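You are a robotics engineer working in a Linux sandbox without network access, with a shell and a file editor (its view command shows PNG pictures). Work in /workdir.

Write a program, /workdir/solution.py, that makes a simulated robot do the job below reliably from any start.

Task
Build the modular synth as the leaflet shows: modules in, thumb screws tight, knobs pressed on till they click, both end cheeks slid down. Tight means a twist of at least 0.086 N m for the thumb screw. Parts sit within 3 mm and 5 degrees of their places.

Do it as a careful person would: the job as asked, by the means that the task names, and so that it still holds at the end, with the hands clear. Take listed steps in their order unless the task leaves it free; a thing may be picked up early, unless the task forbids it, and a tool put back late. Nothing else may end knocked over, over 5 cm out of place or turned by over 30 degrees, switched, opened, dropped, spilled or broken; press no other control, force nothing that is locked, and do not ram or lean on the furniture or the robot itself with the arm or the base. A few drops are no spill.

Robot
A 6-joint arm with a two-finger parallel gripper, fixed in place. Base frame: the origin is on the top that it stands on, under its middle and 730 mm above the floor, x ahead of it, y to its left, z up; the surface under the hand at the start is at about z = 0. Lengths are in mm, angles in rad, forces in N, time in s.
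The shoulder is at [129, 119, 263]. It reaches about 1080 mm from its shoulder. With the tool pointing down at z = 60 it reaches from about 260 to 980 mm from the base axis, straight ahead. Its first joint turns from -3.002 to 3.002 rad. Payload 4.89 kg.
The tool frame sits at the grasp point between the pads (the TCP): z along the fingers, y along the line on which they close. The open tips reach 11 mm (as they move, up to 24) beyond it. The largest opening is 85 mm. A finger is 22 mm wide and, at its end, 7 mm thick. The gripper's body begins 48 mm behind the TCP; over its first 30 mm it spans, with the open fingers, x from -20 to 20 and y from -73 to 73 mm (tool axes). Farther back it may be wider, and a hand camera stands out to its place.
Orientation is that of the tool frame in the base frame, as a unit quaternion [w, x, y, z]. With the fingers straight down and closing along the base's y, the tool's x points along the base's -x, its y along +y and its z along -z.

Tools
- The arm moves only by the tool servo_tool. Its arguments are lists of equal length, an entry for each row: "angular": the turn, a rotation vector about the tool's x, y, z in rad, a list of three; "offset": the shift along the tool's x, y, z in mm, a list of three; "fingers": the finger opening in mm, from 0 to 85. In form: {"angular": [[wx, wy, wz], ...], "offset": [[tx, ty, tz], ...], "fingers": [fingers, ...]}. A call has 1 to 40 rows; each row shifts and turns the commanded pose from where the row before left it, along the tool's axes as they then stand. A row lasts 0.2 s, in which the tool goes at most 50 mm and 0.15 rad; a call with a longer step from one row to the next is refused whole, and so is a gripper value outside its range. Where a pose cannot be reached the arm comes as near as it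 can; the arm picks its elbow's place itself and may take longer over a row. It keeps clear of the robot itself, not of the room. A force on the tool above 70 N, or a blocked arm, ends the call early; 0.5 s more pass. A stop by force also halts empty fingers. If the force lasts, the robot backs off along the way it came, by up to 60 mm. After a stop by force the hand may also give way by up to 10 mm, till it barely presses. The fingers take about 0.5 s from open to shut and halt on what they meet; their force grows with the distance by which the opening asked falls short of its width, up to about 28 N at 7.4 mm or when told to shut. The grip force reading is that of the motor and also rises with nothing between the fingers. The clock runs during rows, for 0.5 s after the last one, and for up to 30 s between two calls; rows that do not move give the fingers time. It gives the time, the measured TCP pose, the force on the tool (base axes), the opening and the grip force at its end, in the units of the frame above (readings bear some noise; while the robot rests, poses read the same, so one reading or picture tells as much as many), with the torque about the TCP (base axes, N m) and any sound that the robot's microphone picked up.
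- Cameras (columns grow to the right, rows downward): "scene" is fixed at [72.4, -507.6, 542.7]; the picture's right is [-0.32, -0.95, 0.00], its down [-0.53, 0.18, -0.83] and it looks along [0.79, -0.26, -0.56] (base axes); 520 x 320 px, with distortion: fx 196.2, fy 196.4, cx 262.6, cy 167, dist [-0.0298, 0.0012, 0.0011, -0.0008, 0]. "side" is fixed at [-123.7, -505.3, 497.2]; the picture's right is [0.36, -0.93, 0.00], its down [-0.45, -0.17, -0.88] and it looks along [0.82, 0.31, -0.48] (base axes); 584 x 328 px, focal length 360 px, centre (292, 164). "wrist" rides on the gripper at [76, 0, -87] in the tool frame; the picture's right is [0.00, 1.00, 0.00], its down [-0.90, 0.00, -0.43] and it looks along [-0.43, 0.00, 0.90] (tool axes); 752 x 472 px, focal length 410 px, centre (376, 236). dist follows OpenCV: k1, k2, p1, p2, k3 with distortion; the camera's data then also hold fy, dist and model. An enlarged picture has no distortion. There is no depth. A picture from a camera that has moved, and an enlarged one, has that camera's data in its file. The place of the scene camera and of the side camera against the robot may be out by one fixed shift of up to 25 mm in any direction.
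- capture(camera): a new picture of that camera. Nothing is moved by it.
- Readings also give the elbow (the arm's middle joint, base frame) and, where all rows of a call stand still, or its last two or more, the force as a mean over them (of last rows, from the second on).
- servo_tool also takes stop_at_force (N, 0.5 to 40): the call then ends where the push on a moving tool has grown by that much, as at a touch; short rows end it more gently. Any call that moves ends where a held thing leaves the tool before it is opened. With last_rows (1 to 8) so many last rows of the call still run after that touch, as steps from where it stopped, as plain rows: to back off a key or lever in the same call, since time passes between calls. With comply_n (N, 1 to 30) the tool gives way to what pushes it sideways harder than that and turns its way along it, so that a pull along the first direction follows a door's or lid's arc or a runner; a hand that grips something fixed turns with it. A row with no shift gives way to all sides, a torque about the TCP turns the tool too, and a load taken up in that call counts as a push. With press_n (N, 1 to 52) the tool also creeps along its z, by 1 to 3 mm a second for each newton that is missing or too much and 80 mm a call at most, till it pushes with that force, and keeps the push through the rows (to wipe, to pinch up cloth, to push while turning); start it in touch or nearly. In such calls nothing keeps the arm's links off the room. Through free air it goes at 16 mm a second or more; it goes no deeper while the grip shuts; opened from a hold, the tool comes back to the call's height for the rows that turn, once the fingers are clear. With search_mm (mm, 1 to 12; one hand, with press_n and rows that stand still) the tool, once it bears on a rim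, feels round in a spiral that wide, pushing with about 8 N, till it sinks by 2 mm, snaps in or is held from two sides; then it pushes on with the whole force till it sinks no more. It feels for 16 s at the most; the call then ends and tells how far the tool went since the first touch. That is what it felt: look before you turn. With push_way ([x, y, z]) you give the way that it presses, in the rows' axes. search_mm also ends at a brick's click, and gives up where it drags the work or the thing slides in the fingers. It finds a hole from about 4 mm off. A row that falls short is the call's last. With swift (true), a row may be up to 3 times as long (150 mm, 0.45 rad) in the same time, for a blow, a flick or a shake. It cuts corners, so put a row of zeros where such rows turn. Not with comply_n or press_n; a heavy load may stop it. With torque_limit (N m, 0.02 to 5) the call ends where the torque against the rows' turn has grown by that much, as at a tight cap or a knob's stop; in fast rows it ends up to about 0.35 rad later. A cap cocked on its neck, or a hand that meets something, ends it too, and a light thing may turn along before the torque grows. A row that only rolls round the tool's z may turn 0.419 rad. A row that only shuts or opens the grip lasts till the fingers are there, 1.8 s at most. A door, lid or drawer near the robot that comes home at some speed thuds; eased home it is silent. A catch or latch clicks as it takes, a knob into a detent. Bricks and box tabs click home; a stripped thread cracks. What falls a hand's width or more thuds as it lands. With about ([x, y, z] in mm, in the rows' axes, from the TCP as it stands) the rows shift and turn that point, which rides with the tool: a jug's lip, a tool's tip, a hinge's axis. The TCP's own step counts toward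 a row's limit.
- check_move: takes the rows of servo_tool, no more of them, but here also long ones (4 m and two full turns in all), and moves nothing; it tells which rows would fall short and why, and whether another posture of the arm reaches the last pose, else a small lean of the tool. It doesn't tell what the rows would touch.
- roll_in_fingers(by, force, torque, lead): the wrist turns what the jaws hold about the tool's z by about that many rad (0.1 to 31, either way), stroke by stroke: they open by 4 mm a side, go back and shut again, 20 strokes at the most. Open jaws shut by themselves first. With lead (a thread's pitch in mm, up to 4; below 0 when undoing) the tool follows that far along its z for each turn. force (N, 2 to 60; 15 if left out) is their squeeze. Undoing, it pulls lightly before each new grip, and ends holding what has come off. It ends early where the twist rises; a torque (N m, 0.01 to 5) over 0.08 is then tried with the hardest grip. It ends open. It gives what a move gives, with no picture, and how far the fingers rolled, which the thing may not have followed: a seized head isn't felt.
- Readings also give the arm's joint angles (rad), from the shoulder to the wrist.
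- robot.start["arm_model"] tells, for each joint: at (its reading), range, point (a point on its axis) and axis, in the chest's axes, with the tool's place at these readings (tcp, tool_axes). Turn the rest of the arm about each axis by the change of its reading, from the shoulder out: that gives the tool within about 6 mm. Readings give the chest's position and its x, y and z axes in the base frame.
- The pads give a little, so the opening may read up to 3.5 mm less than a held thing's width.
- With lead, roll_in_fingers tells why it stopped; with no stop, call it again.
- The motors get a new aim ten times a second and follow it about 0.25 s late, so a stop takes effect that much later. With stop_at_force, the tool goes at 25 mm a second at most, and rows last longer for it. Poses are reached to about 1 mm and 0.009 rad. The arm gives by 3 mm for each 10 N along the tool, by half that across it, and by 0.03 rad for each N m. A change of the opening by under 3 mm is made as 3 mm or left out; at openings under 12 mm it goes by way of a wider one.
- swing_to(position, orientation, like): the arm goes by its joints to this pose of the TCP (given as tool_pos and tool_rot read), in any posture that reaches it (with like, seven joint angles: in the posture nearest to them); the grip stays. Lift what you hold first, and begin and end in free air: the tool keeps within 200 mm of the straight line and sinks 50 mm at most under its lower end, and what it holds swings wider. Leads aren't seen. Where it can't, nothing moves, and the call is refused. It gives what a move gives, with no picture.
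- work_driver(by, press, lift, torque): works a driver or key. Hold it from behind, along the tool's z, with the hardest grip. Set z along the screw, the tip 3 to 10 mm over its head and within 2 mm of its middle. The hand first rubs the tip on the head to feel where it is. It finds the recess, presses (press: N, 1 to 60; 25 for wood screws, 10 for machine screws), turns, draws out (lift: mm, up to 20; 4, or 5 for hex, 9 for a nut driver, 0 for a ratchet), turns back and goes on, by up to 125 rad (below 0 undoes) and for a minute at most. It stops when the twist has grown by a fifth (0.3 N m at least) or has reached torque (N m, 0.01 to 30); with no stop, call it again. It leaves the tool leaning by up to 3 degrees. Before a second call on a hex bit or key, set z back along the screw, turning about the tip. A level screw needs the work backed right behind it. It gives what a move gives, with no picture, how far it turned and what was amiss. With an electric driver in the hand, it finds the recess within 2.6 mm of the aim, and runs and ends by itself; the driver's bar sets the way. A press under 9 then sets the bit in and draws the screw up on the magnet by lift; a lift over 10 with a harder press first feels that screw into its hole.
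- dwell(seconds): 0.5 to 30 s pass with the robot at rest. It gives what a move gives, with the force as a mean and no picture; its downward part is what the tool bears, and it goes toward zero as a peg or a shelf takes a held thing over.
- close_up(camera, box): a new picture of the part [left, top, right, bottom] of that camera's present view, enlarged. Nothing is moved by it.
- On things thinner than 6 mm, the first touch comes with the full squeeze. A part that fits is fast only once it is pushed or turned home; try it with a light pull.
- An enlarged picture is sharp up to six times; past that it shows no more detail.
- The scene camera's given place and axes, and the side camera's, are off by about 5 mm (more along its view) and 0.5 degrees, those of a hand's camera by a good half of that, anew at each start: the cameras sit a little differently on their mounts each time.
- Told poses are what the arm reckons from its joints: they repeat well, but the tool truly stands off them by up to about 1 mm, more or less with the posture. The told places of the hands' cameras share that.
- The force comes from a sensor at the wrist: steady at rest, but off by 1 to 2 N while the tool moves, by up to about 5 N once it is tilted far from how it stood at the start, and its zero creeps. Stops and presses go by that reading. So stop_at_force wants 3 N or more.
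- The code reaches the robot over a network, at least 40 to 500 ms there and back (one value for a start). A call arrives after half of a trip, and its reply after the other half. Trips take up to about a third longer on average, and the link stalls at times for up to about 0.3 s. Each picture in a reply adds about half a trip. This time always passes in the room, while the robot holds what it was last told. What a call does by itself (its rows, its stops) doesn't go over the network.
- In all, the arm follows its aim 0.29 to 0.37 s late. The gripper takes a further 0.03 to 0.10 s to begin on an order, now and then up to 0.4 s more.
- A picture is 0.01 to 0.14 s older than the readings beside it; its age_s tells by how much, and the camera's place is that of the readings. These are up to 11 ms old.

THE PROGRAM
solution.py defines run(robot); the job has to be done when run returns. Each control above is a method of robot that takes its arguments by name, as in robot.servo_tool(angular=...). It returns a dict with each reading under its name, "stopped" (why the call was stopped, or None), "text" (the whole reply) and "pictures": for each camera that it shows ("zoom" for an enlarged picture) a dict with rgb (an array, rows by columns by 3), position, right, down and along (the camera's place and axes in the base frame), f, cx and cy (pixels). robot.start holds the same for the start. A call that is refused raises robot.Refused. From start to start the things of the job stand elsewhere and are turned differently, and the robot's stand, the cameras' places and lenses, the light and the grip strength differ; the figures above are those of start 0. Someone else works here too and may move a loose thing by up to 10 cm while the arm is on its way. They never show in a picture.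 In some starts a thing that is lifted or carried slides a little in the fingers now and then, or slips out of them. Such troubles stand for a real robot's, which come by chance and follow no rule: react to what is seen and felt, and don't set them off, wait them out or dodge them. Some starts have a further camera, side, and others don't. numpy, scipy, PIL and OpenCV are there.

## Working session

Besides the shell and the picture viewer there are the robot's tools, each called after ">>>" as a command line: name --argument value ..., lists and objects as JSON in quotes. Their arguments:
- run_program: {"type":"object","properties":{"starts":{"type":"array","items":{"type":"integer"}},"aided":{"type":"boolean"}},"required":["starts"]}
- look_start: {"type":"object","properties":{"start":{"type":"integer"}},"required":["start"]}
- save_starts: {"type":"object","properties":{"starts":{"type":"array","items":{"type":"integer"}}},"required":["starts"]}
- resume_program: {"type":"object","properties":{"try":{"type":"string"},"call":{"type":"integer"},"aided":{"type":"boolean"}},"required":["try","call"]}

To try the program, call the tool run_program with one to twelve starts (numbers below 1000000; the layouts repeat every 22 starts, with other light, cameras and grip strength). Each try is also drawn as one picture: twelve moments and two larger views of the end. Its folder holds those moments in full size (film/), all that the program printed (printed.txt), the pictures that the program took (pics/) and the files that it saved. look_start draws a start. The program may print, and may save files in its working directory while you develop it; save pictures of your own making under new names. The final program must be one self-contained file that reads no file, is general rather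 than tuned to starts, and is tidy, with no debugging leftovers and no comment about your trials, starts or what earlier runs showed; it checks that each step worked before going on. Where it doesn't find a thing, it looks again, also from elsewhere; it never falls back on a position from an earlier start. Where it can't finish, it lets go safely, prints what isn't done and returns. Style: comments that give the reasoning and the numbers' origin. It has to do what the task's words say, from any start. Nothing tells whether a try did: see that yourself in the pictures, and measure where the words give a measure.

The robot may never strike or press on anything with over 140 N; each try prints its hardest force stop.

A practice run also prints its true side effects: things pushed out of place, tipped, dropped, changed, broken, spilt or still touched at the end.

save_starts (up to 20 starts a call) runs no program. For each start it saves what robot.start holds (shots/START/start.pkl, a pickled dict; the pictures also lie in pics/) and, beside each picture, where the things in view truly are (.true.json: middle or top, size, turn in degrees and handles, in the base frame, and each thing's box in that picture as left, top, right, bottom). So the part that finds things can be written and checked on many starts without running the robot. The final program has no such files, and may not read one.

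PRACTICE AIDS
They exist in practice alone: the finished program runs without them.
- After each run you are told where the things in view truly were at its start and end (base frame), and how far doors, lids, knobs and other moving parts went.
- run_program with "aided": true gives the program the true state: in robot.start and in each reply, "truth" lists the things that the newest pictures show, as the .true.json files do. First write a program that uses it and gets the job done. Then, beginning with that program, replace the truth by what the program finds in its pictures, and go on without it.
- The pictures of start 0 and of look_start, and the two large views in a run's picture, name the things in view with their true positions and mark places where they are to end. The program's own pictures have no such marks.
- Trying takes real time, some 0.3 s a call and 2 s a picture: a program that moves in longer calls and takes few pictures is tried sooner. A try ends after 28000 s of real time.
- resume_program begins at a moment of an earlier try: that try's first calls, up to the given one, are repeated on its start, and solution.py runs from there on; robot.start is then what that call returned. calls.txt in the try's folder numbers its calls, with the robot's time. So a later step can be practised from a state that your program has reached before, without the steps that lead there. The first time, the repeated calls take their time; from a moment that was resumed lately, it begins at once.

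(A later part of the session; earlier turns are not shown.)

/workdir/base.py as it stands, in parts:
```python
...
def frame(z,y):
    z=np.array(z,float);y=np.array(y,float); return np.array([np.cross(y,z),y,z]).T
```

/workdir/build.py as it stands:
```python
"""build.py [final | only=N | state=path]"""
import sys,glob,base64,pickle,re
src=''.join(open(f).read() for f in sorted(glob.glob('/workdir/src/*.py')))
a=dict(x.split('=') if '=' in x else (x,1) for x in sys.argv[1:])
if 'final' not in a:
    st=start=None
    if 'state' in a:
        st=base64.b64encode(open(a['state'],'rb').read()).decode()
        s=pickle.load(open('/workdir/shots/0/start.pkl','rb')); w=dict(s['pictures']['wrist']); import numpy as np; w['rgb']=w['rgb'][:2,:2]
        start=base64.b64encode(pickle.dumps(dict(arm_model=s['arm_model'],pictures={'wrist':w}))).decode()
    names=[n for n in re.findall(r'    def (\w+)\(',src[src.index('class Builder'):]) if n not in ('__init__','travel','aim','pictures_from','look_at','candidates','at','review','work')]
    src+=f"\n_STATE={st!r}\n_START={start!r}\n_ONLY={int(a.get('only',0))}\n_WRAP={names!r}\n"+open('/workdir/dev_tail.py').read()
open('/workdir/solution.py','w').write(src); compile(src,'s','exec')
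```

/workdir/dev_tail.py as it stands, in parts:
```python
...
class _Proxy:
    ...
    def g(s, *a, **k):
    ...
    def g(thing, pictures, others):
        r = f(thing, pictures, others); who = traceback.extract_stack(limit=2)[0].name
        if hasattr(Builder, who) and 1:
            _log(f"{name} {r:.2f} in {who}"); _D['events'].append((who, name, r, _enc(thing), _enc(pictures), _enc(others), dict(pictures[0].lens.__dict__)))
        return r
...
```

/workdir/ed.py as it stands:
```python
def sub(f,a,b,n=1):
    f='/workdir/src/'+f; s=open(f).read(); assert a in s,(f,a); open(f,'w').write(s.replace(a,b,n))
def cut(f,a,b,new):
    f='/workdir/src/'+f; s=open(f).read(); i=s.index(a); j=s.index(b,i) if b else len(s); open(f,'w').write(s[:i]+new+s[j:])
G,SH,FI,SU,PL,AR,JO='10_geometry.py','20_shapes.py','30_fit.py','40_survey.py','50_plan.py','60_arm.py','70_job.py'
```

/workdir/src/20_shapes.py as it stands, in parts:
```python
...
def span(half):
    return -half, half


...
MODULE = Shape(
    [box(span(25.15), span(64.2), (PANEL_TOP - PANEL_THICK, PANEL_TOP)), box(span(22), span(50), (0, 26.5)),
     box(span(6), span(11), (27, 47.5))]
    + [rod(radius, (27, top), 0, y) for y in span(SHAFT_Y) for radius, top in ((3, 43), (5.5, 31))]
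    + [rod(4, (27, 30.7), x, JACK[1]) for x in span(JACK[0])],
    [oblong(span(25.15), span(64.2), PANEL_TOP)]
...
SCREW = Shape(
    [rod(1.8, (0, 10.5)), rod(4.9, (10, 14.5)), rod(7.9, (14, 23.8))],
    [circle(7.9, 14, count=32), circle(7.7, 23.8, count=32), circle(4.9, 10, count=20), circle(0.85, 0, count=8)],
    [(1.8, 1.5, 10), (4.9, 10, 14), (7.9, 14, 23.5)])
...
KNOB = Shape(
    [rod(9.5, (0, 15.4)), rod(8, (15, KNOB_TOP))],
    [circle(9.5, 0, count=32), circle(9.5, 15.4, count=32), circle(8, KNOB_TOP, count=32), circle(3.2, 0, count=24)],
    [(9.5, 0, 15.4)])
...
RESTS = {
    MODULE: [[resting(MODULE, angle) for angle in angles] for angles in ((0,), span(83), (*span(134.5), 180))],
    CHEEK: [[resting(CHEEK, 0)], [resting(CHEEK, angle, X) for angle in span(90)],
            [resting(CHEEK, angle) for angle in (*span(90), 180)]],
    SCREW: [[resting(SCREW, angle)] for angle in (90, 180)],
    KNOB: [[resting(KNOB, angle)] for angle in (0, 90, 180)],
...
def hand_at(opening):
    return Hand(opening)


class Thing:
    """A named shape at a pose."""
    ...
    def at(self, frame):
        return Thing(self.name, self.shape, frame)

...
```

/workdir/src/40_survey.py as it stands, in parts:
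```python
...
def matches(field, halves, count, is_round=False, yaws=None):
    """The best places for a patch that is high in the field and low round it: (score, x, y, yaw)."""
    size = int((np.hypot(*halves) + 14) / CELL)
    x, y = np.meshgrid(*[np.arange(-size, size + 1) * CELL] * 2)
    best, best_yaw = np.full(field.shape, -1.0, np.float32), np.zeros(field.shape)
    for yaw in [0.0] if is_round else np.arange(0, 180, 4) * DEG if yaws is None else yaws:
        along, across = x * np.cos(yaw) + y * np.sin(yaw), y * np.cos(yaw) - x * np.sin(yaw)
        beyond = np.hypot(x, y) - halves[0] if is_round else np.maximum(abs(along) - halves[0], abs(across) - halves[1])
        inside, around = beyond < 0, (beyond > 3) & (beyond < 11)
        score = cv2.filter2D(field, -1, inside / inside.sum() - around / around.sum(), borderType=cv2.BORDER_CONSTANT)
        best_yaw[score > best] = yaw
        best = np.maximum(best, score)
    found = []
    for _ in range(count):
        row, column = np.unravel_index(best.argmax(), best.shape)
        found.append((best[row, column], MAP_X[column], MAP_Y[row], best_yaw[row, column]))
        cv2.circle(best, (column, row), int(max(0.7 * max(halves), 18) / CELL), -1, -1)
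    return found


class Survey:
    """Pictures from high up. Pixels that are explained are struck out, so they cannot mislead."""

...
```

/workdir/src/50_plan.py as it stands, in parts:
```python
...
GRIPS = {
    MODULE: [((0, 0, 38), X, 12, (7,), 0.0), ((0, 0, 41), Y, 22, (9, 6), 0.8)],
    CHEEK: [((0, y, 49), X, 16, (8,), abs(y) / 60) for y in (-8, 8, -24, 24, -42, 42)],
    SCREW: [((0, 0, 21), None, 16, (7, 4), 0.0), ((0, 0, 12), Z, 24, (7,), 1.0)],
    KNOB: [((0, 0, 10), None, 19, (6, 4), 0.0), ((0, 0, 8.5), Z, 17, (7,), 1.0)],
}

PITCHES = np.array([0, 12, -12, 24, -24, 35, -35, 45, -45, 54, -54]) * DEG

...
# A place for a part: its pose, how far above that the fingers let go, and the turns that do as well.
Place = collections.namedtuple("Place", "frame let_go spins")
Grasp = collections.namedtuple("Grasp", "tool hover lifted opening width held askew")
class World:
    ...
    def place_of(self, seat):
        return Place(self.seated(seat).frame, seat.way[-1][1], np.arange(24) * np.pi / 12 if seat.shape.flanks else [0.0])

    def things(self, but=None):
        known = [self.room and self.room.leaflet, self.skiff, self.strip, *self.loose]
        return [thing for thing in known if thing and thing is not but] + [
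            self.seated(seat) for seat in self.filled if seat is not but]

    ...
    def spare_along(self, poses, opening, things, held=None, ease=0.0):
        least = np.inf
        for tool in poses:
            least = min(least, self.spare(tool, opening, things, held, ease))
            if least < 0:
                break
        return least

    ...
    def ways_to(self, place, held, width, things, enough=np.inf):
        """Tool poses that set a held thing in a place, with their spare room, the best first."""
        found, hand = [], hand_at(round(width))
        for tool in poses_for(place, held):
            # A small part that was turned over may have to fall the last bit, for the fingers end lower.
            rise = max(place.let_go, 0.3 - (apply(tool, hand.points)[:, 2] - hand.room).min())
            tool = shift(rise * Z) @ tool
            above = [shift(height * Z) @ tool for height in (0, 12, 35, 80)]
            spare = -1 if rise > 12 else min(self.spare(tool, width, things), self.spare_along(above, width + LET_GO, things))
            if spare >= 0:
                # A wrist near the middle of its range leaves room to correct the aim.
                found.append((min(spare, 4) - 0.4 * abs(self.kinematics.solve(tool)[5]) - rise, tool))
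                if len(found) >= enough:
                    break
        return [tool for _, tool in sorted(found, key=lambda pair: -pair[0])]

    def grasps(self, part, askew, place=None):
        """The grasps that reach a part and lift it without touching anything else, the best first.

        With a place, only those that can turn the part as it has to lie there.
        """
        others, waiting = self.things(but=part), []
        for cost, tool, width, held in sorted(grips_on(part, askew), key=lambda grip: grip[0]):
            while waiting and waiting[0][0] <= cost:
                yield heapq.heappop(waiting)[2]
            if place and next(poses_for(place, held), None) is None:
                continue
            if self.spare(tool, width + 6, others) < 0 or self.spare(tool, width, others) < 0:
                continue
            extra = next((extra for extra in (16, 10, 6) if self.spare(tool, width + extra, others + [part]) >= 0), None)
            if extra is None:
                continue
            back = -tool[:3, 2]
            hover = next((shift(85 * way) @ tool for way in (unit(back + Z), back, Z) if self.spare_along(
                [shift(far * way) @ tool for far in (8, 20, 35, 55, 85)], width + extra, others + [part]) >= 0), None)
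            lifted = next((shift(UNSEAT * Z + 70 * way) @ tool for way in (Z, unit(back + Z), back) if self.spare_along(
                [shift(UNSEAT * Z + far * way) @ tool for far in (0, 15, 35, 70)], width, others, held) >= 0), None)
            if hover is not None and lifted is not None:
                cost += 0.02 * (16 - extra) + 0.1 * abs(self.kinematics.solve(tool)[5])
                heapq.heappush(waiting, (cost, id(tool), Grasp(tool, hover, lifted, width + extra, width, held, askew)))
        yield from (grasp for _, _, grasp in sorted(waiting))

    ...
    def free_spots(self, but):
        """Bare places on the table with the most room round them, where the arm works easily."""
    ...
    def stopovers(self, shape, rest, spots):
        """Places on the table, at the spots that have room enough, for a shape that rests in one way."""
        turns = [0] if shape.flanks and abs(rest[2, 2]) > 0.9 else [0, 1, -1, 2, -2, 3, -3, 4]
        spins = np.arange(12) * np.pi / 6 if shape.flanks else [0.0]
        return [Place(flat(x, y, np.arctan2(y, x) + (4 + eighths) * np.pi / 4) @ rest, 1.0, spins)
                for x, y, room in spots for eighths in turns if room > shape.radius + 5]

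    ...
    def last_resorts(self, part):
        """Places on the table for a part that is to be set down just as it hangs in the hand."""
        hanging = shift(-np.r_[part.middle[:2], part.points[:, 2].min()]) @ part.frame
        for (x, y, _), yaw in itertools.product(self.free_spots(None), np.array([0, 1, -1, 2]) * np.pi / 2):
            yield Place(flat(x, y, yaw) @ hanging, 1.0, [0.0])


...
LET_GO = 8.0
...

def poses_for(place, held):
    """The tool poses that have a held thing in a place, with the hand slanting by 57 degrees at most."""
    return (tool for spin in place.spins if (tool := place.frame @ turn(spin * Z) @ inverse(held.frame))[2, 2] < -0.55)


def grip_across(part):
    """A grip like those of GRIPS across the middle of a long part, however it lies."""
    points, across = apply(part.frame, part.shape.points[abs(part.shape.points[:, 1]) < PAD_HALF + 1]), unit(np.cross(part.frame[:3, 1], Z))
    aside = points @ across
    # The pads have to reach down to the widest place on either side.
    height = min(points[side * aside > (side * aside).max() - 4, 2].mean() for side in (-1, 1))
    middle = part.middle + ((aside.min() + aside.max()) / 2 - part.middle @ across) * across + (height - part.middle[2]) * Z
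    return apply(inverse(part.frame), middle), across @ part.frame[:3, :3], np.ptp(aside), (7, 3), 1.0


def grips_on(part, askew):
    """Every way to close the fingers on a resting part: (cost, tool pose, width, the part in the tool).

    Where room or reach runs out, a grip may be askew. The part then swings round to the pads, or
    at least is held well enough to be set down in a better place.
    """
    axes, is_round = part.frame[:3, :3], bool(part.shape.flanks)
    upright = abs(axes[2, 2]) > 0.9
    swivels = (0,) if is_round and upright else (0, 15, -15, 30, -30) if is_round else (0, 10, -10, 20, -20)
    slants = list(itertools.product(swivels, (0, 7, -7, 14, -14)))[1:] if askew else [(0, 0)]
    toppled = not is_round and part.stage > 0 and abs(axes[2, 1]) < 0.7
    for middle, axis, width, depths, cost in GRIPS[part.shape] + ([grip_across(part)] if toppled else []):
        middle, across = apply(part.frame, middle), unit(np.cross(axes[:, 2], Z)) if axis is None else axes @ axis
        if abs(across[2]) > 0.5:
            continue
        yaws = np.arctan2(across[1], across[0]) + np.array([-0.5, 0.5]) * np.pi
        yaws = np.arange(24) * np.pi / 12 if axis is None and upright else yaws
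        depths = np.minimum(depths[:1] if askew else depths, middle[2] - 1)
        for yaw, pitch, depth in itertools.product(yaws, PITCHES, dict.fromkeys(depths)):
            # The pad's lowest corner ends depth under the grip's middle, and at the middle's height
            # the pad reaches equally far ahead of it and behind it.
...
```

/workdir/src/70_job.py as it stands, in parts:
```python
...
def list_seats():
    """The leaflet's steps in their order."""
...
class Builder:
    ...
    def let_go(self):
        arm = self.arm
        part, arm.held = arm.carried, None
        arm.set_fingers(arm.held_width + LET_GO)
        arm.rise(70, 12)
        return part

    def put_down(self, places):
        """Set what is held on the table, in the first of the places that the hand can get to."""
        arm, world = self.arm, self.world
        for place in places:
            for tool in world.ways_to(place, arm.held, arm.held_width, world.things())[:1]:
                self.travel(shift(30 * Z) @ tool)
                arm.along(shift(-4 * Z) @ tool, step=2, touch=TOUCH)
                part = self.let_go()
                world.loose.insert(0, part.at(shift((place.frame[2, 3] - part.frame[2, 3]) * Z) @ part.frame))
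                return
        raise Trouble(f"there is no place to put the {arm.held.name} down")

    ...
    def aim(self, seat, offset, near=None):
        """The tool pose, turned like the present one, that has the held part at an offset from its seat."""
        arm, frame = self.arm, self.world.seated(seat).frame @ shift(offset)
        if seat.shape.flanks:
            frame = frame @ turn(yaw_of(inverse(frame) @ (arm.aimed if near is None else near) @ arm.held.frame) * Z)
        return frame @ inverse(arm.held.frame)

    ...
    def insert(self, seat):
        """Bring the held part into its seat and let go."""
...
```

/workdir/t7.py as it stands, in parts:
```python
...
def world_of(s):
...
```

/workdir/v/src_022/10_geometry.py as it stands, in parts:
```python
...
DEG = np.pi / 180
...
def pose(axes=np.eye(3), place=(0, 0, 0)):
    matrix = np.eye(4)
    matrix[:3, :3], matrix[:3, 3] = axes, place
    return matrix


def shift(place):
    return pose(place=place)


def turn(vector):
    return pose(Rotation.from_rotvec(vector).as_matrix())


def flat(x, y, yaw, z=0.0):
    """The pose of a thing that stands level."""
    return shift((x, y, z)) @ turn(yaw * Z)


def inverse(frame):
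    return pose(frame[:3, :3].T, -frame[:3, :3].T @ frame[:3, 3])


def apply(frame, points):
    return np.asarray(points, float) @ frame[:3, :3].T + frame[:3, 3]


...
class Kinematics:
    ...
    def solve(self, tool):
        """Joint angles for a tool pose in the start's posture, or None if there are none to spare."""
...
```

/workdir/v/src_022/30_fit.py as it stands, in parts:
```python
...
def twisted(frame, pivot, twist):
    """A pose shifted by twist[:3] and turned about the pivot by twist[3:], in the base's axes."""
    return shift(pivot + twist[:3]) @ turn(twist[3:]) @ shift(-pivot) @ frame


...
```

```bash
cd /workdir && cat > t14.py <<'E'
from t7 import *
W=world_of(0); seats=list_seats(); x,y,_=W.free_spots(None)[0]; W.loose=[]
for name,shape in (('screw',SCREW),('red knob',KNOB),('filter',MODULE)):
  for st,rests in list(enumerate(RESTS[shape]))[1:]:
    part=Thing(name,shape,flat(x,y,0.3)@rests[0]); W.loose=[part]; print(name,st,part.stage,'grips',len(list(grips_on(part,False))),'grasps',len(list(W.grasps(part,False))))
    for to in range(st+1):
        so=W.stopovers(shape,RESTS[shape][to][0],[(x,y,130)]); gs=list(W.grasps(part,False,so[0])); print('  to',to,len(gs),[sum(bool(W.ways_to(s,g.held,g.width,W.things(but=part))) for s in so) for g in gs[:12]])
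E
OMP_NUM_THREADS=1 python t14.py
```

```text
screw 1 1 grips 264 grasps 187
  to 0 74 [0, 0, 0, 0, 0, 0, 0, 0, 0, 0, 0, 0]
  to 1 187 [1, 1, 1, 1, 1, 1, 1, 1, 1, 1, 1, 1]
red knob 1 1 grips 66 grasps 52
  to 0 8 [0, 0, 0, 1, 0, 0, 1, 0]
  to 1 52 [8, 8, 8, 8, 8, 8, 8, 8, 8, 8, 8, 8]
red knob 2 2 grips 528 grasps 376
  to 0 0 []
  to 1 150 [0, 0, 0, 0, 0, 0, 0, 0, 0, 0, 0, 0]
  to 2 376 [1, 1, 1, 1, 1, 1, 1, 1, 1, 1, 1, 1]
filter 1 1 grips 88 grasps 34
  to 0 0 []
  to 1 34 [8, 8, 8, 8, 8, 8, 8, 8, 8, 8, 8, 8]
filter 2 2 grips 88 grasps 31
  to 0 0 []
  to 1 20 [0, 0, 0, 0, 0, 0, 0, 0, 0, 0, 0, 0]
  to 2 31 [8, 8, 8, 8, 8, 8, 8, 8, 8, 8, 8, 8]
```

```bash
cd /workdir && python - <<'E'
from ed import *
sub(PL,'''PITCHES = ''','''# A module on its side is stood up by its handle's upper corner; any deeper, the fingers meet the shafts.
CORNER_GRIPS = [((x, 0, 45.5), Y, 22, (5, 4), 0.0) for x in span(3)]

PITCHES = ''')
sub(PL,'''    toppled = not is_round and part.stage > 0 and abs(axes[2, 1]) < 0.7
    for middle, axis, width, depths, cost in GRIPS[part.shape] + ([grip_across(part)] if toppled else []):
''','''    grips = GRIPS[part.shape]
    if not is_round and part.stage > 0 and abs(axes[2, 1]) < 0.7:
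        grips = grips + [grip_across(part)] + CORNER_GRIPS * (part.shape is MODULE)
    for middle, axis, width, depths, cost in grips:
''')
cut(PL,'def poses_for(','def grip_across(','''def poses_for(place, held, width):
    """The tool poses from which a held thing can be let go into a place, and how far it then falls."""
    hand = hand_at(round(width))
    for leeway in place.leeway:
        tool = place.frame @ leeway @ inverse(held.frame)
        # The hand slants by 57 degrees at most. A part that it has turned over may have to fall the last
        # bit, for the fingers then end lower than the part does.
        if tool[2, 2] < -0.55:
            lowest = min((apply(tool, hand.points)[:, 2] - hand.room).min(), apply(tool, held.points)[:, 2].min())
            if lowest > -11:
                yield shift(max(place.let_go, 0.3 - lowest) * Z) @ tool, max(-lowest, 0)


def spins(count):
    return [turn(2 * np.pi * index / count * Z) for index in range(count)]


''')
cut(PL,'        found, hand = [], hand_at','        return [tool for _, tool in sorted(found','''        found = []
        for tool, fall in poses_for(place, held, width):
            above = [shift(rise * Z) @ tool for rise in (0, 12, 35, 80)]
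            spare = min(self.spare(tool, width, things), self.spare_along(above, width + LET_GO, things))
            if spare >= 0:
                # A wrist near the middle of its range leaves room to correct the aim.
                found.append((min(spare, 4) - 0.4 * abs(self.kinematics.solve(tool)[5]) - fall, tool))
                if len(found) >= enough:
                    break
''')
sub(PL,"next(poses_for(place, held), None)","next(poses_for(place, held, width), None)")
sub(PL,'''"Place", "frame let_go spins")''','''"Place", "frame let_go leeway")''')
sub(PL,"np.arange(24) * np.pi / 12 if seat.shape.flanks else [0.0])","spins(24 if seat.shape.flanks else 1))")
sub(PL,'''        spins = np.arange(12) * np.pi / 6 if shape.flanks else [0.0]
        return [Place(flat(x, y, np.arctan2(y, x) + (4 + eighths) * np.pi / 4) @ rest, 1.0, spins)''','''        leeway = spins(12 if shape.flanks else 1)
        # A module that is let go within 30 degrees of lying on its side comes to lie so.
        if shape is MODULE and abs(rest[2, 2]) < 0.5:
            leeway += [twisted(pose(), shape.bulk, np.r_[0, 0, 0, angle * Y]) for angle in span(17 * DEG)]
        return [Place(flat(x, y, np.arctan2(y, x) + (4 + eighths) * np.pi / 4) @ rest, 1.0, leeway)''')
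sub(PL,"@ hanging, 1.0, [0.0])","@ hanging, 1.0, spins(1))")
sub(JO,'''                part = self.let_go()
                world.loose.insert(0, part.at(shift((place.frame[2, 3] - part.frame[2, 3]) * Z) @ part.frame))
''','''                world.loose.insert(0, self.let_go().at(place.frame))
''')
E
export OMP_NUM_THREADS=1 OPENBLAS_NUM_THREADS=1; python t14.py; timeout 200 python t13.py 0 & timeout 200 python t13.py 2; wait
```

```text
screw 1 1 grips 264 grasps 187
  to 0 32 [0, 0, 0, 0, 0, 0, 0, 0, 0, 0, 0, 6]
  to 1 187 [1, 1, 1, 1, 1, 1, 1, 1, 1, 1, 1, 1]
red knob 1 1 grips 66 grasps 52
  to 0 6 [0, 1, 0, 0, 1, 0]
  to 1 52 [8, 8, 8, 8, 8, 8, 8, 8, 8, 8, 8, 8]
red knob 2 2 grips 528 grasps 376
  to 0 0 []
  to 1 95 [0, 0, 0, 0, 0, 0, 0, 0, 0, 0, 0, 0]
  to 2 376 [1, 1, 1, 1, 1, 1, 1, 1, 1, 1, 1, 1]
filter 1 1 grips 176 grasps 66
  to 0 10 [8, 6, 8, 6, 8, 7, 8, 7, 7, 7]
  to 1 66 [8, 8, 8, 8, 8, 8, 8, 8, 8, 8, 8, 8]
filter 2 2 grips 154 grasps 31
  to 0 0 []
  to 1 29 [0, 0, 0, 0, 0, 0, 0, 0, 0, 0, 0, 0]
  to 2 31 [8, 8, 8, 8, 8, 8, 8, 8, 8, 8, 8, 8]
0 fil83:35/48d1>s0 ok(1s)
2 osc83:35/48d1>s0 ok(2s)
2 env134:12/36d8>s1 35/48d1>s0 ok(2s)
2 amp134:12/36d8>s1 35/48d1>s0 ok(2s)
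2 scr180:54/36d8>s0 ok(1s)
0 scr180:B0/0d1>s0 FAIL[859. -36.](7s)
0 scr180:B0/0d1>s0 FAIL[ 680. -323.](8s)
0 scr180:54/36d8>s0 ok(1s)
0 red90:54a/36d6>s0 ok(2s)
2 red180:B0/0d1>s0 B36a/35d1>s0 B0/0d1>s0 FAIL[ 847. -385.](20s)
0 whi180:B0/0d1>s0 54/37d9>s1 54a/36d6>s0 ok(10s)
0 che180:35/55d1>s1 45/45d1>s0 ok(1s)
0 che90:45/45d1>s1 45/45d1>s0 ok(1s)
2 yel180:B0/0d1>s0 B0/0d1>s0 B0/0d1>s0 B0/0d1>s0 B0/0d1>s0 B0/0d1>s0 (35s)
2 che90:35/55d1>s0 ok(1s)
```

```bash
cd /workdir && ls && wc -l src/*.py dev_tail.py build.py
```

```text
base.py
build.py
c0.npy
data
dev_collect.py
dev_tail.py
dv.py
e1.py
e2.py
ed.py
ev.py
geo0.py
lg.sh
mont.py
p.py
pics
rs.py
runs
shots
solution.py
src
st1.py
start0
t1.py
t10.py
t11.py
t12.py
t13.py
t14.py
t2.py
t3.py
t4.py
t5.py
t6.py
t7.py
t8.py
t9.py
tools_truth.py
v
x1.py
x2.py
x3.py
x4.py
   140 src/10_geometry.py
   275 src/20_shapes.py
   255 src/30_fit.py
   283 src/40_survey.py
   402 src/50_plan.py
    98 src/60_arm.py
   505 src/70_job.py
   128 dev_tail.py
    13 build.py
  2099 total
```

```bash
cd /workdir && cat src/10_geometry.py src/20_shapes.py
```

```text
import collections
import contextlib
import copy
import functools
import heapq
import itertools

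import cv2
import numpy as np
from scipy import ndimage, optimize, spatial
from scipy.spatial.transform import Rotation

X, Y, Z = np.eye(3)
DEG = np.pi / 180


class Trouble(Exception):
    """A step did not work. The message says which, and what was seen or felt."""


class Lost(Trouble):
    """A thing is not where it was last seen."""


class Blocked(Trouble):
    """The arm cannot get to where it is sent."""


# ------------------------------------------------------------------------------------------------
# Poses: 4 x 4 matrices, lengths in mm
# ------------------------------------------------------------------------------------------------

def pose(axes=np.eye(3), place=(0, 0, 0)):
    matrix = np.eye(4)
    matrix[:3, :3], matrix[:3, 3] = axes, place
    return matrix


def shift(place):
    return pose(place=place)


def turn(vector):
    return pose(Rotation.from_rotvec(vector).as_matrix())


def flat(x, y, yaw, z=0.0):
    """The pose of a thing that stands level."""
    return shift((x, y, z)) @ turn(yaw * Z)


def inverse(frame):
    return pose(frame[:3, :3].T, -frame[:3, :3].T @ frame[:3, 3])


def apply(frame, points):
    return np.asarray(points, float) @ frame[:3, :3].T + frame[:3, 3]


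def unit(vectors):
    return vectors / np.maximum(np.linalg.norm(vectors, axis=-1, keepdims=True), 1e-9)


def yaw_of(frame):
    return np.arctan2(frame[1, 0], frame[0, 0])


def heading(angle):
    return np.array([np.cos(angle), np.sin(angle), 0.0])


def turn_between(first, second):
    """The rotation vector from one pose to another, in the first one's axes."""
    return Rotation.from_matrix(first[:3, :3].T @ second[:3, :3]).as_rotvec()


def distance(first, second):
    return np.linalg.norm(first[:3, 3] - second[:3, 3])


def downward(yaw, pitch=0.0, roll=0.0):
    """Tool axes with the fingers down and the camera looking towards yaw.

    A positive pitch swings the fingertips back towards the camera's side, which puts the camera on top.
    """
    return turn(yaw * Z) @ pose(np.diag([-1.0, 1.0, -1.0])) @ turn(pitch * Y) @ turn(roll * X)


class Kinematics:
    """The arm in closed form: a turning base, three parallel joints and two more at the wrist."""

    def __init__(self, start):
        model = start["arm_model"]
        points, axes = np.array(model["point"]), np.array(model["axis"])
        tcp, across = np.array(model["tcp"]), axes[1]
        wrist = points[6] + axes[6] * ((points[5] - points[6]) @ axes[6])
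        self.shoulder = points[0] + start["chest position"]
        self.upper, self.fore, self.link = (
            np.linalg.norm(np.cross(far - near, across))
            for near, far in ((points[1], points[3]), (points[3], points[4]), (points[4], wrist)))
        self.sideways = (wrist - points[0]) @ across
        self.tool = np.linalg.norm(tcp - wrist)
        self.ranges = np.delete(model["range"], 2, axis=0)     # the third entry is a dummy joint

    def chain(self, joints):
        """The tool's pose, the elbow, the forearm's end and the arm's sideways direction."""
        base, lift, bend, pitch, swing, roll = joints
        out, across = heading(base), heading(base + np.pi / 2)
        elbow = self.shoulder + self.upper * (np.sin(lift) * out + np.cos(lift) * Z)
        end = elbow + self.fore * (np.sin(lift + bend) * out + np.cos(lift + bend) * Z)
        frame = turn(base * Z) @ turn((lift + bend - pitch) * Y)
        wrist = end + self.link * frame[:3, 0] + self.sideways * across
        frame = frame @ turn((np.pi / 2 - swing) * X) @ downward(-roll)
        return pose(frame[:3, :3], wrist + self.tool * frame[:3, 2]), elbow, end, across

    def solve(self, tool):
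        """Joint angles for a tool pose in the start's posture, or None if there are none to spare."""
        along = tool[:3, 2]
        wrist = tool[:3, 3] - self.tool * along - self.shoulder
        radius = np.hypot(wrist[0], wrist[1])
        if radius < 1.2 * self.sideways:
            return None
        base = np.arctan2(wrist[1], wrist[0]) - np.arcsin(self.sideways / radius)
        out, across = heading(base), heading(base + np.pi / 2)
        swing = np.arccos(np.clip(along @ across, -1, 1))
        lean = np.arctan2(-along @ out, -along[2])
        ahead, up = wrist @ out - self.link * np.cos(lean), wrist[2] + self.link * np.sin(lean)
        cosine = (ahead ** 2 + up ** 2 - self.upper ** 2 - self.fore ** 2) / (2 * self.upper * self.fore)
        if abs(cosine) > 1 or np.sin(swing) < 0.3:
            return None
        bend = np.arccos(cosine)
        lift = np.arctan2(ahead, up) - np.arctan2(self.fore * np.sin(bend), self.upper + self.fore * cosine)
        back = -(np.cos(lean) * out - np.sin(lean) * Z)
        roll = np.arctan2(np.cross(along, back) @ tool[:3, 0], back @ tool[:3, 0])
        joints = np.array([base, lift, bend, lift + bend - lean, swing, roll])
        # The elbow needs more room than the rest: nearly straight, it swings far for a millimetre, and
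        # folded, it brings the wrist against the shoulder.
        spare = np.array([0.05, 0.05, 0.13, 0.05, 0.05, 0.08])
        inside = (joints > self.ranges[:, 0] + spare) & (joints < self.ranges[:, 1] - spare)
        return joints if inside.all() else None


# ------------------------------------------------------------------------------------------------
# Shapes: the kit's parts and the hand, as measured in close pictures from several sides
# ------------------------------------------------------------------------------------------------

def box(xs, ys, zs, is_round=False):
    low, high = np.sort([xs, ys, zs]).T
    return [*(low + high) / 2, *(high - low) / 2, is_round]


def rod(radius, zs, x=0.0, y=0.0):
    return box((x - radius, x + radius), (y - radius, y + radius), zs, True)


def span(half):
    return -half, half


def line(first, second, step=3.0):
    """Edge samples are rows of a point and the edge's direction there."""
    first, second = np.array(first, float), np.array(second, float)
    count = max(1, round(np.linalg.norm(second - first) / step))
    points = first + np.outer((np.arange(count) + 0.5) / count, second - first)
    return np.c_[points, np.tile(unit(second - first), (count, 1))]


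def path(corners, step=3.0):
    return np.vstack([line(first, second, step) for first, second in zip(corners, corners[1:])])


def oblong(xs, ys, z, step=3.0):
    return path([(xs[i], ys[j], z) for i, j in ((0, 0), (1, 0), (1, 1), (0, 1), (0, 0))], step)


def circle(radius, z, x=0.0, y=0.0, count=16):
    angles = (np.arange(count) + 0.5) * 2 * np.pi / count
    cos, sin = np.cos(angles), np.sin(angles)
    return np.c_[x + radius * cos, y + radius * sin, np.full(count, z), -sin, cos, np.zeros(count)]


class Shape:
    """Solids (boxes and rods along z) for touching and hiding, and the edges that a camera sees.

    Some outlines depend on the line of sight: flanks lists (radius, from, to) for round things, and
    rounding is the radius of the edges of a block that shows no sharp edge but its silhouette. The
    edges in under lie in deep shadow unless the thing has toppled and is seen from its side or below.
    """

    def __init__(self, solids, edges=(np.zeros((0, 6)),), flanks=(), rounding=0.0, under=()):
        self.solids = solids = np.array(solids, float)
        self.middles, self.halves, self.is_round = solids[:, :3], solids[:, 3:6], solids[:, 6] > 0
        self.edges, self.flanks, self.rounding, self.under = np.vstack(edges), flanks, rounding, under
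        self.low, self.high = (self.middles - self.halves).min(axis=0), (self.middles + self.halves).max(axis=0)
        self.middle, self.radius = (self.low + self.high) / 2, np.linalg.norm(self.high - self.low) / 2
        self.bulk = np.average(self.middles, axis=0, weights=self.halves.prod(axis=1))

    def gap(self, points):
        """The distance from each point to the nearest solid, below zero inside."""
        offsets = np.abs(points[:, None] - self.middles)
        beyond = offsets - self.halves
        radial = np.hypot(offsets[..., 0], offsets[..., 1]) - self.halves[:, 0]
        beyond[..., 0] = np.where(self.is_round, radial, beyond[..., 0])
        beyond[..., 1] = np.where(self.is_round, -np.inf, beyond[..., 1])
        outside = np.linalg.norm(np.maximum(beyond, 0), axis=2)
        return (outside + np.minimum(beyond.max(axis=2), 0)).min(axis=1)

    def hides(self, eye, points, swell):
        """Which points lie behind the solids, grown by swell, as seen from eye."""
        rays, start, halves = (points - eye)[:, None] + 1e-9, eye - self.middles, self.halves + swell
        first, second = (-halves - start) / rays, (halves - start) / rays
        enter, leave = np.minimum(first, second).max(axis=2), np.maximum(first, second).min(axis=2)
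        square = (rays[..., :2] ** 2).sum(axis=2)
        nearest = -(rays[..., :2] * start[:, :2]).sum(axis=2) / square
        chord = nearest ** 2 - ((start[:, :2] ** 2).sum(axis=1) - halves[:, 0] ** 2) / square
        chord = np.where(self.is_round, np.sign(chord) * np.sqrt(np.abs(chord)), np.inf)
        enter, leave = np.maximum(enter, nearest - chord), np.minimum(leave, nearest + chord)
        return (np.maximum(enter, 0) < np.minimum(leave, 1)).any(axis=1)

    def outline(self, eye):
        """The edge samples that the shape itself does not hide from eye."""
        edges = [self.edges, *(self.under if unit(eye - self.middle)[2] < 0.4 else ())]
        for radius, low, high in self.flanks:
            reach = np.hypot(eye[0], eye[1])
            for side in (-1, 1) if reach > 2 * radius else ():
                x, y, _ = radius * heading(np.arctan2(eye[1], eye[0]) + side * np.arccos(radius / reach))
                edges.append(line((x, y, low), (x, y, high), step=0.8))
        for along, first, second in (np.roll(np.eye(3), roll, axis=0) for roll in range(3) if self.rounding):
            core = self.halves[0] - self.rounding
            for one, other in itertools.product((first, -first), (second, -second)):
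                middle = self.middles[0] + (one + other) * core
                if (one @ (eye - middle)) * (other @ (eye - middle)) < 0:
                    out = unit(np.cross(along, eye - middle))
                    middle = middle + self.rounding * out * np.sign(out @ (one + other))
                    edges.append(line(middle - along * core, middle + along * core, step=2))
        edges = np.vstack(edges)
        return edges[~self.hides(eye, edges[:, :3], -0.25 - 0.3 * self.rounding)]

    def skin(self, index, step):
        """Points about step apart all over one solid."""
        half = self.halves[index]
        axes = [np.linspace(-size, size, int(np.ceil(2 * size / step)) + 1) for size in half]
        points = np.stack(np.meshgrid(*axes), axis=-1).reshape(-1, 3)
        points = points[(np.abs(points) > half - 1e-6).any(axis=1)]
        if self.is_round[index]:
            points[:, :2] *= half[0] / np.maximum(np.hypot(points[:, :1], points[:, 1:2]), half[0])
        return points + self.middles[index]

    def points(self):
        return np.vstack([self.skin(index, max(self.radius / 7, 4)) for index in range(len(self.solids))])


# The skiff: x along its rails, y towards the rear rail, which has the threaded holes.
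BAYS = (-76.95, -25.65, 25.65, 76.95)
RAIL_TOP, RAIL_END, FLOOR_TOP = 52.0, 106.7, 7.0
HOLE_Y, SHAFT_Y, JACK = 58.9, 25.0, (16.0, -51.0)
SKIFF = Shape(
    [box(span(RAIL_END), span(68.8), (0, RAIL_TOP)), box(span(124), span(69), (0, FLOOR_TOP)),
     box(span(113.2), span(24), (0, 49.5))],
    [oblong(span(RAIL_END), (side * 51.2, side * 68.8), RAIL_TOP) for side in (-1, 1)]
    + [circle(1.9, RAIL_TOP, x, HOLE_Y, count=10) for x in BAYS])

# A module: a can under a panel with a handle and two shafts. Its y is the skiff's once it is seated.
PANEL_TOP, PANEL_THICK = 28.0, 2.0
MODULE = Shape(
    [box(span(25.15), span(64.2), (PANEL_TOP - PANEL_THICK, PANEL_TOP)), box(span(22), span(50), (0, 26.5)),
     box(span(6), span(11), (27, 47.5))]
    + [rod(radius, (27, top), 0, y) for y in span(SHAFT_Y) for radius, top in ((3, 43), (5.5, 31))]
    + [rod(4, (27, 30.7), x, JACK[1]) for x in span(JACK[0])],
    [oblong(span(25.15), span(64.2), PANEL_TOP)]
    + [circle(radius, PANEL_TOP, 0, y, count=24) for y in span(SHAFT_Y) for radius in (10.6, 12.5)]
    + [circle(2.5, PANEL_TOP, 0, y, count=10) for y in span(HOLE_Y)]
    + [circle(radius, 30.7, x, JACK[1], count=10) for x in span(JACK[0]) for radius in (1.6, 3.9)],
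    under=[oblong(span(21.7), span(49.7), z) for z in (0.3, PANEL_TOP - PANEL_THICK)] + [oblong(span(5.7), span(10.7), 47.2)]
    + [line((x, y, 1), (x, y, 25)) for x in span(21.6) for y in span(49.6)])
MODULE_SEATED = RAIL_TOP - (PANEL_TOP - PANEL_THICK)


@functools.cache
def skiff_with(modules):
    """The skiff and its first modules as one shape, for their panels hide most of its own edges."""
    offsets = [np.array([x, 0, MODULE_SEATED, 0, 0, 0, 0]) for x in BAYS[:modules]]
    return Shape(np.vstack([SKIFF.solids, *(MODULE.solids + offset for offset in offsets)]),
                 [SKIFF.edges, *(MODULE.edges + offset[:6] for offset in offsets)])


# An end cheek: its slot opens downward and towards -x.
CHEEK_HALF, CHEEK_TOP, SLOT_HALF = 8.0, 56.0, 21.0
CHEEK = Shape(
    [box(span(CHEEK_HALF), span(68.8), (0.4, CHEEK_TOP - 0.4))],
    [line((-CHEEK_HALF, y, 0), (-CHEEK_HALF, y, 44), step=2) for y in span(SLOT_HALF)]
    + [line((-CHEEK_HALF, -SLOT_HALF, 46), (-CHEEK_HALF, SLOT_HALF, 46), step=2)]
    + [line((-6.5, y, CHEEK_TOP - 0.7), (6.5, y, CHEEK_TOP - 0.7), step=0.7) for y in span(68.7)], rounding=1.5)

# A thumb screw stands on its tip: shank, collar and knurled head.
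SCREW = Shape(
    [rod(1.8, (0, 10.5)), rod(4.9, (10, 14.5)), rod(7.9, (14, 23.8))],
    [circle(7.9, 14, count=32), circle(7.7, 23.8, count=32), circle(4.9, 10, count=20), circle(0.85, 0, count=8)],
    [(1.8, 1.5, 10), (4.9, 10, 14), (7.9, 14, 23.5)])

KNOB_TOP = 17.0
KNOB = Shape(
    [rod(9.5, (0, 15.4)), rod(8, (15, KNOB_TOP))],
    [circle(9.5, 0, count=32), circle(9.5, 15.4, count=32), circle(8, KNOB_TOP, count=32), circle(3.2, 0, count=24)],
    [(9.5, 0, 15.4)])



def resting(shape, degrees, axis=Y):
    """A shape's pose on the table when it is tipped over by so much, with its bulk above the origin."""
    tipped = turn(degrees * DEG * axis)
    x, y, _ = apply(tipped, shape.bulk)
    return shift((-x, -y, -apply(tipped, shape.points)[:, 2].min())) @ tipped


# How each part can come to rest, by stages. From the first it can be taken to its seat, and each other
# one is a quarter turn of the hand or less from the one before. The angles follow from the solids.
RESTS = {
    MODULE: [[resting(MODULE, angle) for angle in angles] for angles in ((0,), span(83), (*span(134.5), 180))],
    CHEEK: [[resting(CHEEK, 0)], [resting(CHEEK, angle, X) for angle in span(90)],
            [resting(CHEEK, angle) for angle in (*span(90), 180)]],
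    SCREW: [[resting(SCREW, angle)] for angle in (90, 180)],
    KNOB: [[resting(KNOB, angle)] for angle in (0, 90, 180)],
}

# A wooden strip, in whose holes screws may stand.
STRIP_TOP, STRIP_HOLES = 18.0, (-75.0, -25.0, 25.0, 75.0)
STRIP = Shape(
    [box(span(100), span(17.8), (0, STRIP_TOP))],
    [oblong(span(100), span(17.8), STRIP_TOP)] + [circle(2.5, STRIP_TOP, x, count=8) for x in STRIP_HOLES])

# A leaflet's sheet, from the middle of its lower edge. It leans back by 30 degrees on a hollow stand.
LEAFLET_HALF, LEAFLET_LENGTH, LEAFLET_LEAN, LEAFLET_FOOT = 210.0, 304.0, 30 * DEG, 195.0
LEAFLET = Shape(
    [box(span(LEAFLET_HALF), (-4, 0), (0, LEAFLET_LENGTH)), box(span(LEAFLET_HALF - 20), (-100, 0), (0, LEAFLET_LENGTH))],
    [path([(x, 0, z) for x, z in ((-LEAFLET_HALF, LEAFLET_LENGTH), (-LEAFLET_HALF, 0), (LEAFLET_HALF, 0),
                                  (LEAFLET_HALF, LEAFLET_LENGTH))], step=8)])

PAD_HALF, PAD_THICK = 11.0, 7.0


def tip_depth(opening):
    """How far the fingertips reach beyond the TCP. They swing on links of 57 mm, farthest near 10 mm."""
    return 24 - 57.15 + np.sqrt(57.15 ** 2 - (opening / 2 - 4.9) ** 2)


class Hand:
    """The gripper, its camera and the last wrist joint in the tool frame, at one opening."""

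    def __init__(self, opening):
        tip, inner = tip_depth(opening), opening / 2
        # Each solid with the room that it has to keep and the spacing of the points that stand for it.
        parts = [(box(span(20), span(40), (-95, -46)), 5, 15), (rod(38, (-135, -78)), 6, 14),
                 (rod(40, (-200, -135)), 10, 20), (box((36, 99), span(13), (-120, -83)), 6, 12),
                 (box((-56, -36), span(20), (-126, -82)), 6, 14)]
        for side in (-1, 1):
            def finger(half, near, far, zs):
                return box(span(half), (side * near, side * far), zs)
            parts += [(finger(PAD_HALF, inner, inner + PAD_THICK, (tip - 37.5, tip)), 0.7, 5),
                      (finger(7.5, inner + PAD_THICK, inner + 13.5, (tip - 40, tip - 4.5)), 1.2, 6),
                      (finger(14, inner, inner + 33, (tip - 58, tip - 39)), 3, 10),
                      (finger(15, 35, 62 + opening / 8, (-85, tip - 55)), 5, 15)]
        self.shape = Shape([solid for solid, _, _ in parts])
        skins = [self.shape.skin(index, step) for index, (_, _, step) in enumerate(parts)]
        self.points = np.vstack(skins)
        self.room = np.concatenate([np.full(len(skin), part[1]) for skin, part in zip(skins, parts)])
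        # What can come between the camera and the work: the fingers, with their links' front edges.
        self.fingers = Shape([solid for solid, _, _ in parts[5:]])


@functools.cache
def hand_at(opening):
    return Hand(opening)


class Thing:
    """A named shape at a pose."""

    def __init__(self, name, shape, frame):
        self.name, self.shape, self.frame = name, shape, frame

    def at(self, frame):
        return Thing(self.name, self.shape, frame)

    @property
    def middle(self):
        return apply(self.frame, self.shape.middle)

    @property
    def bulk(self):
        return apply(self.frame, self.shape.bulk)

    @property
    def points(self):
        return apply(self.frame, self.shape.points)

    @property
    def stage(self):
        """At which stage of RESTS a part is. One that leans on something is past them all."""
        up = self.frame[2, :3]
        up = np.array([-np.hypot(up[0], up[1]), 0, up[2]]) if self.shape.flanks else up
        stages = [stage for stage, rests in enumerate(RESTS[self.shape]) for rest in rests if rest[2, :3] @ up > 0.99]
        return 0 if up[2] > 0.99 else min(stages, default=len(RESTS[self.shape]))

    def gap(self, points):
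        return self.shape.gap(apply(inverse(self.frame), points))

    def hides(self, eye, points, swell):
        into = inverse(self.frame)
        return self.shape.hides(apply(into, eye), apply(into, points), swell)

    def outline(self, eye):
        edges = self.shape.outline(apply(inverse(self.frame), eye))
        return apply(self.frame, edges[:, :3]), edges[:, 3:] @ self.frame[:3, :3].T
```

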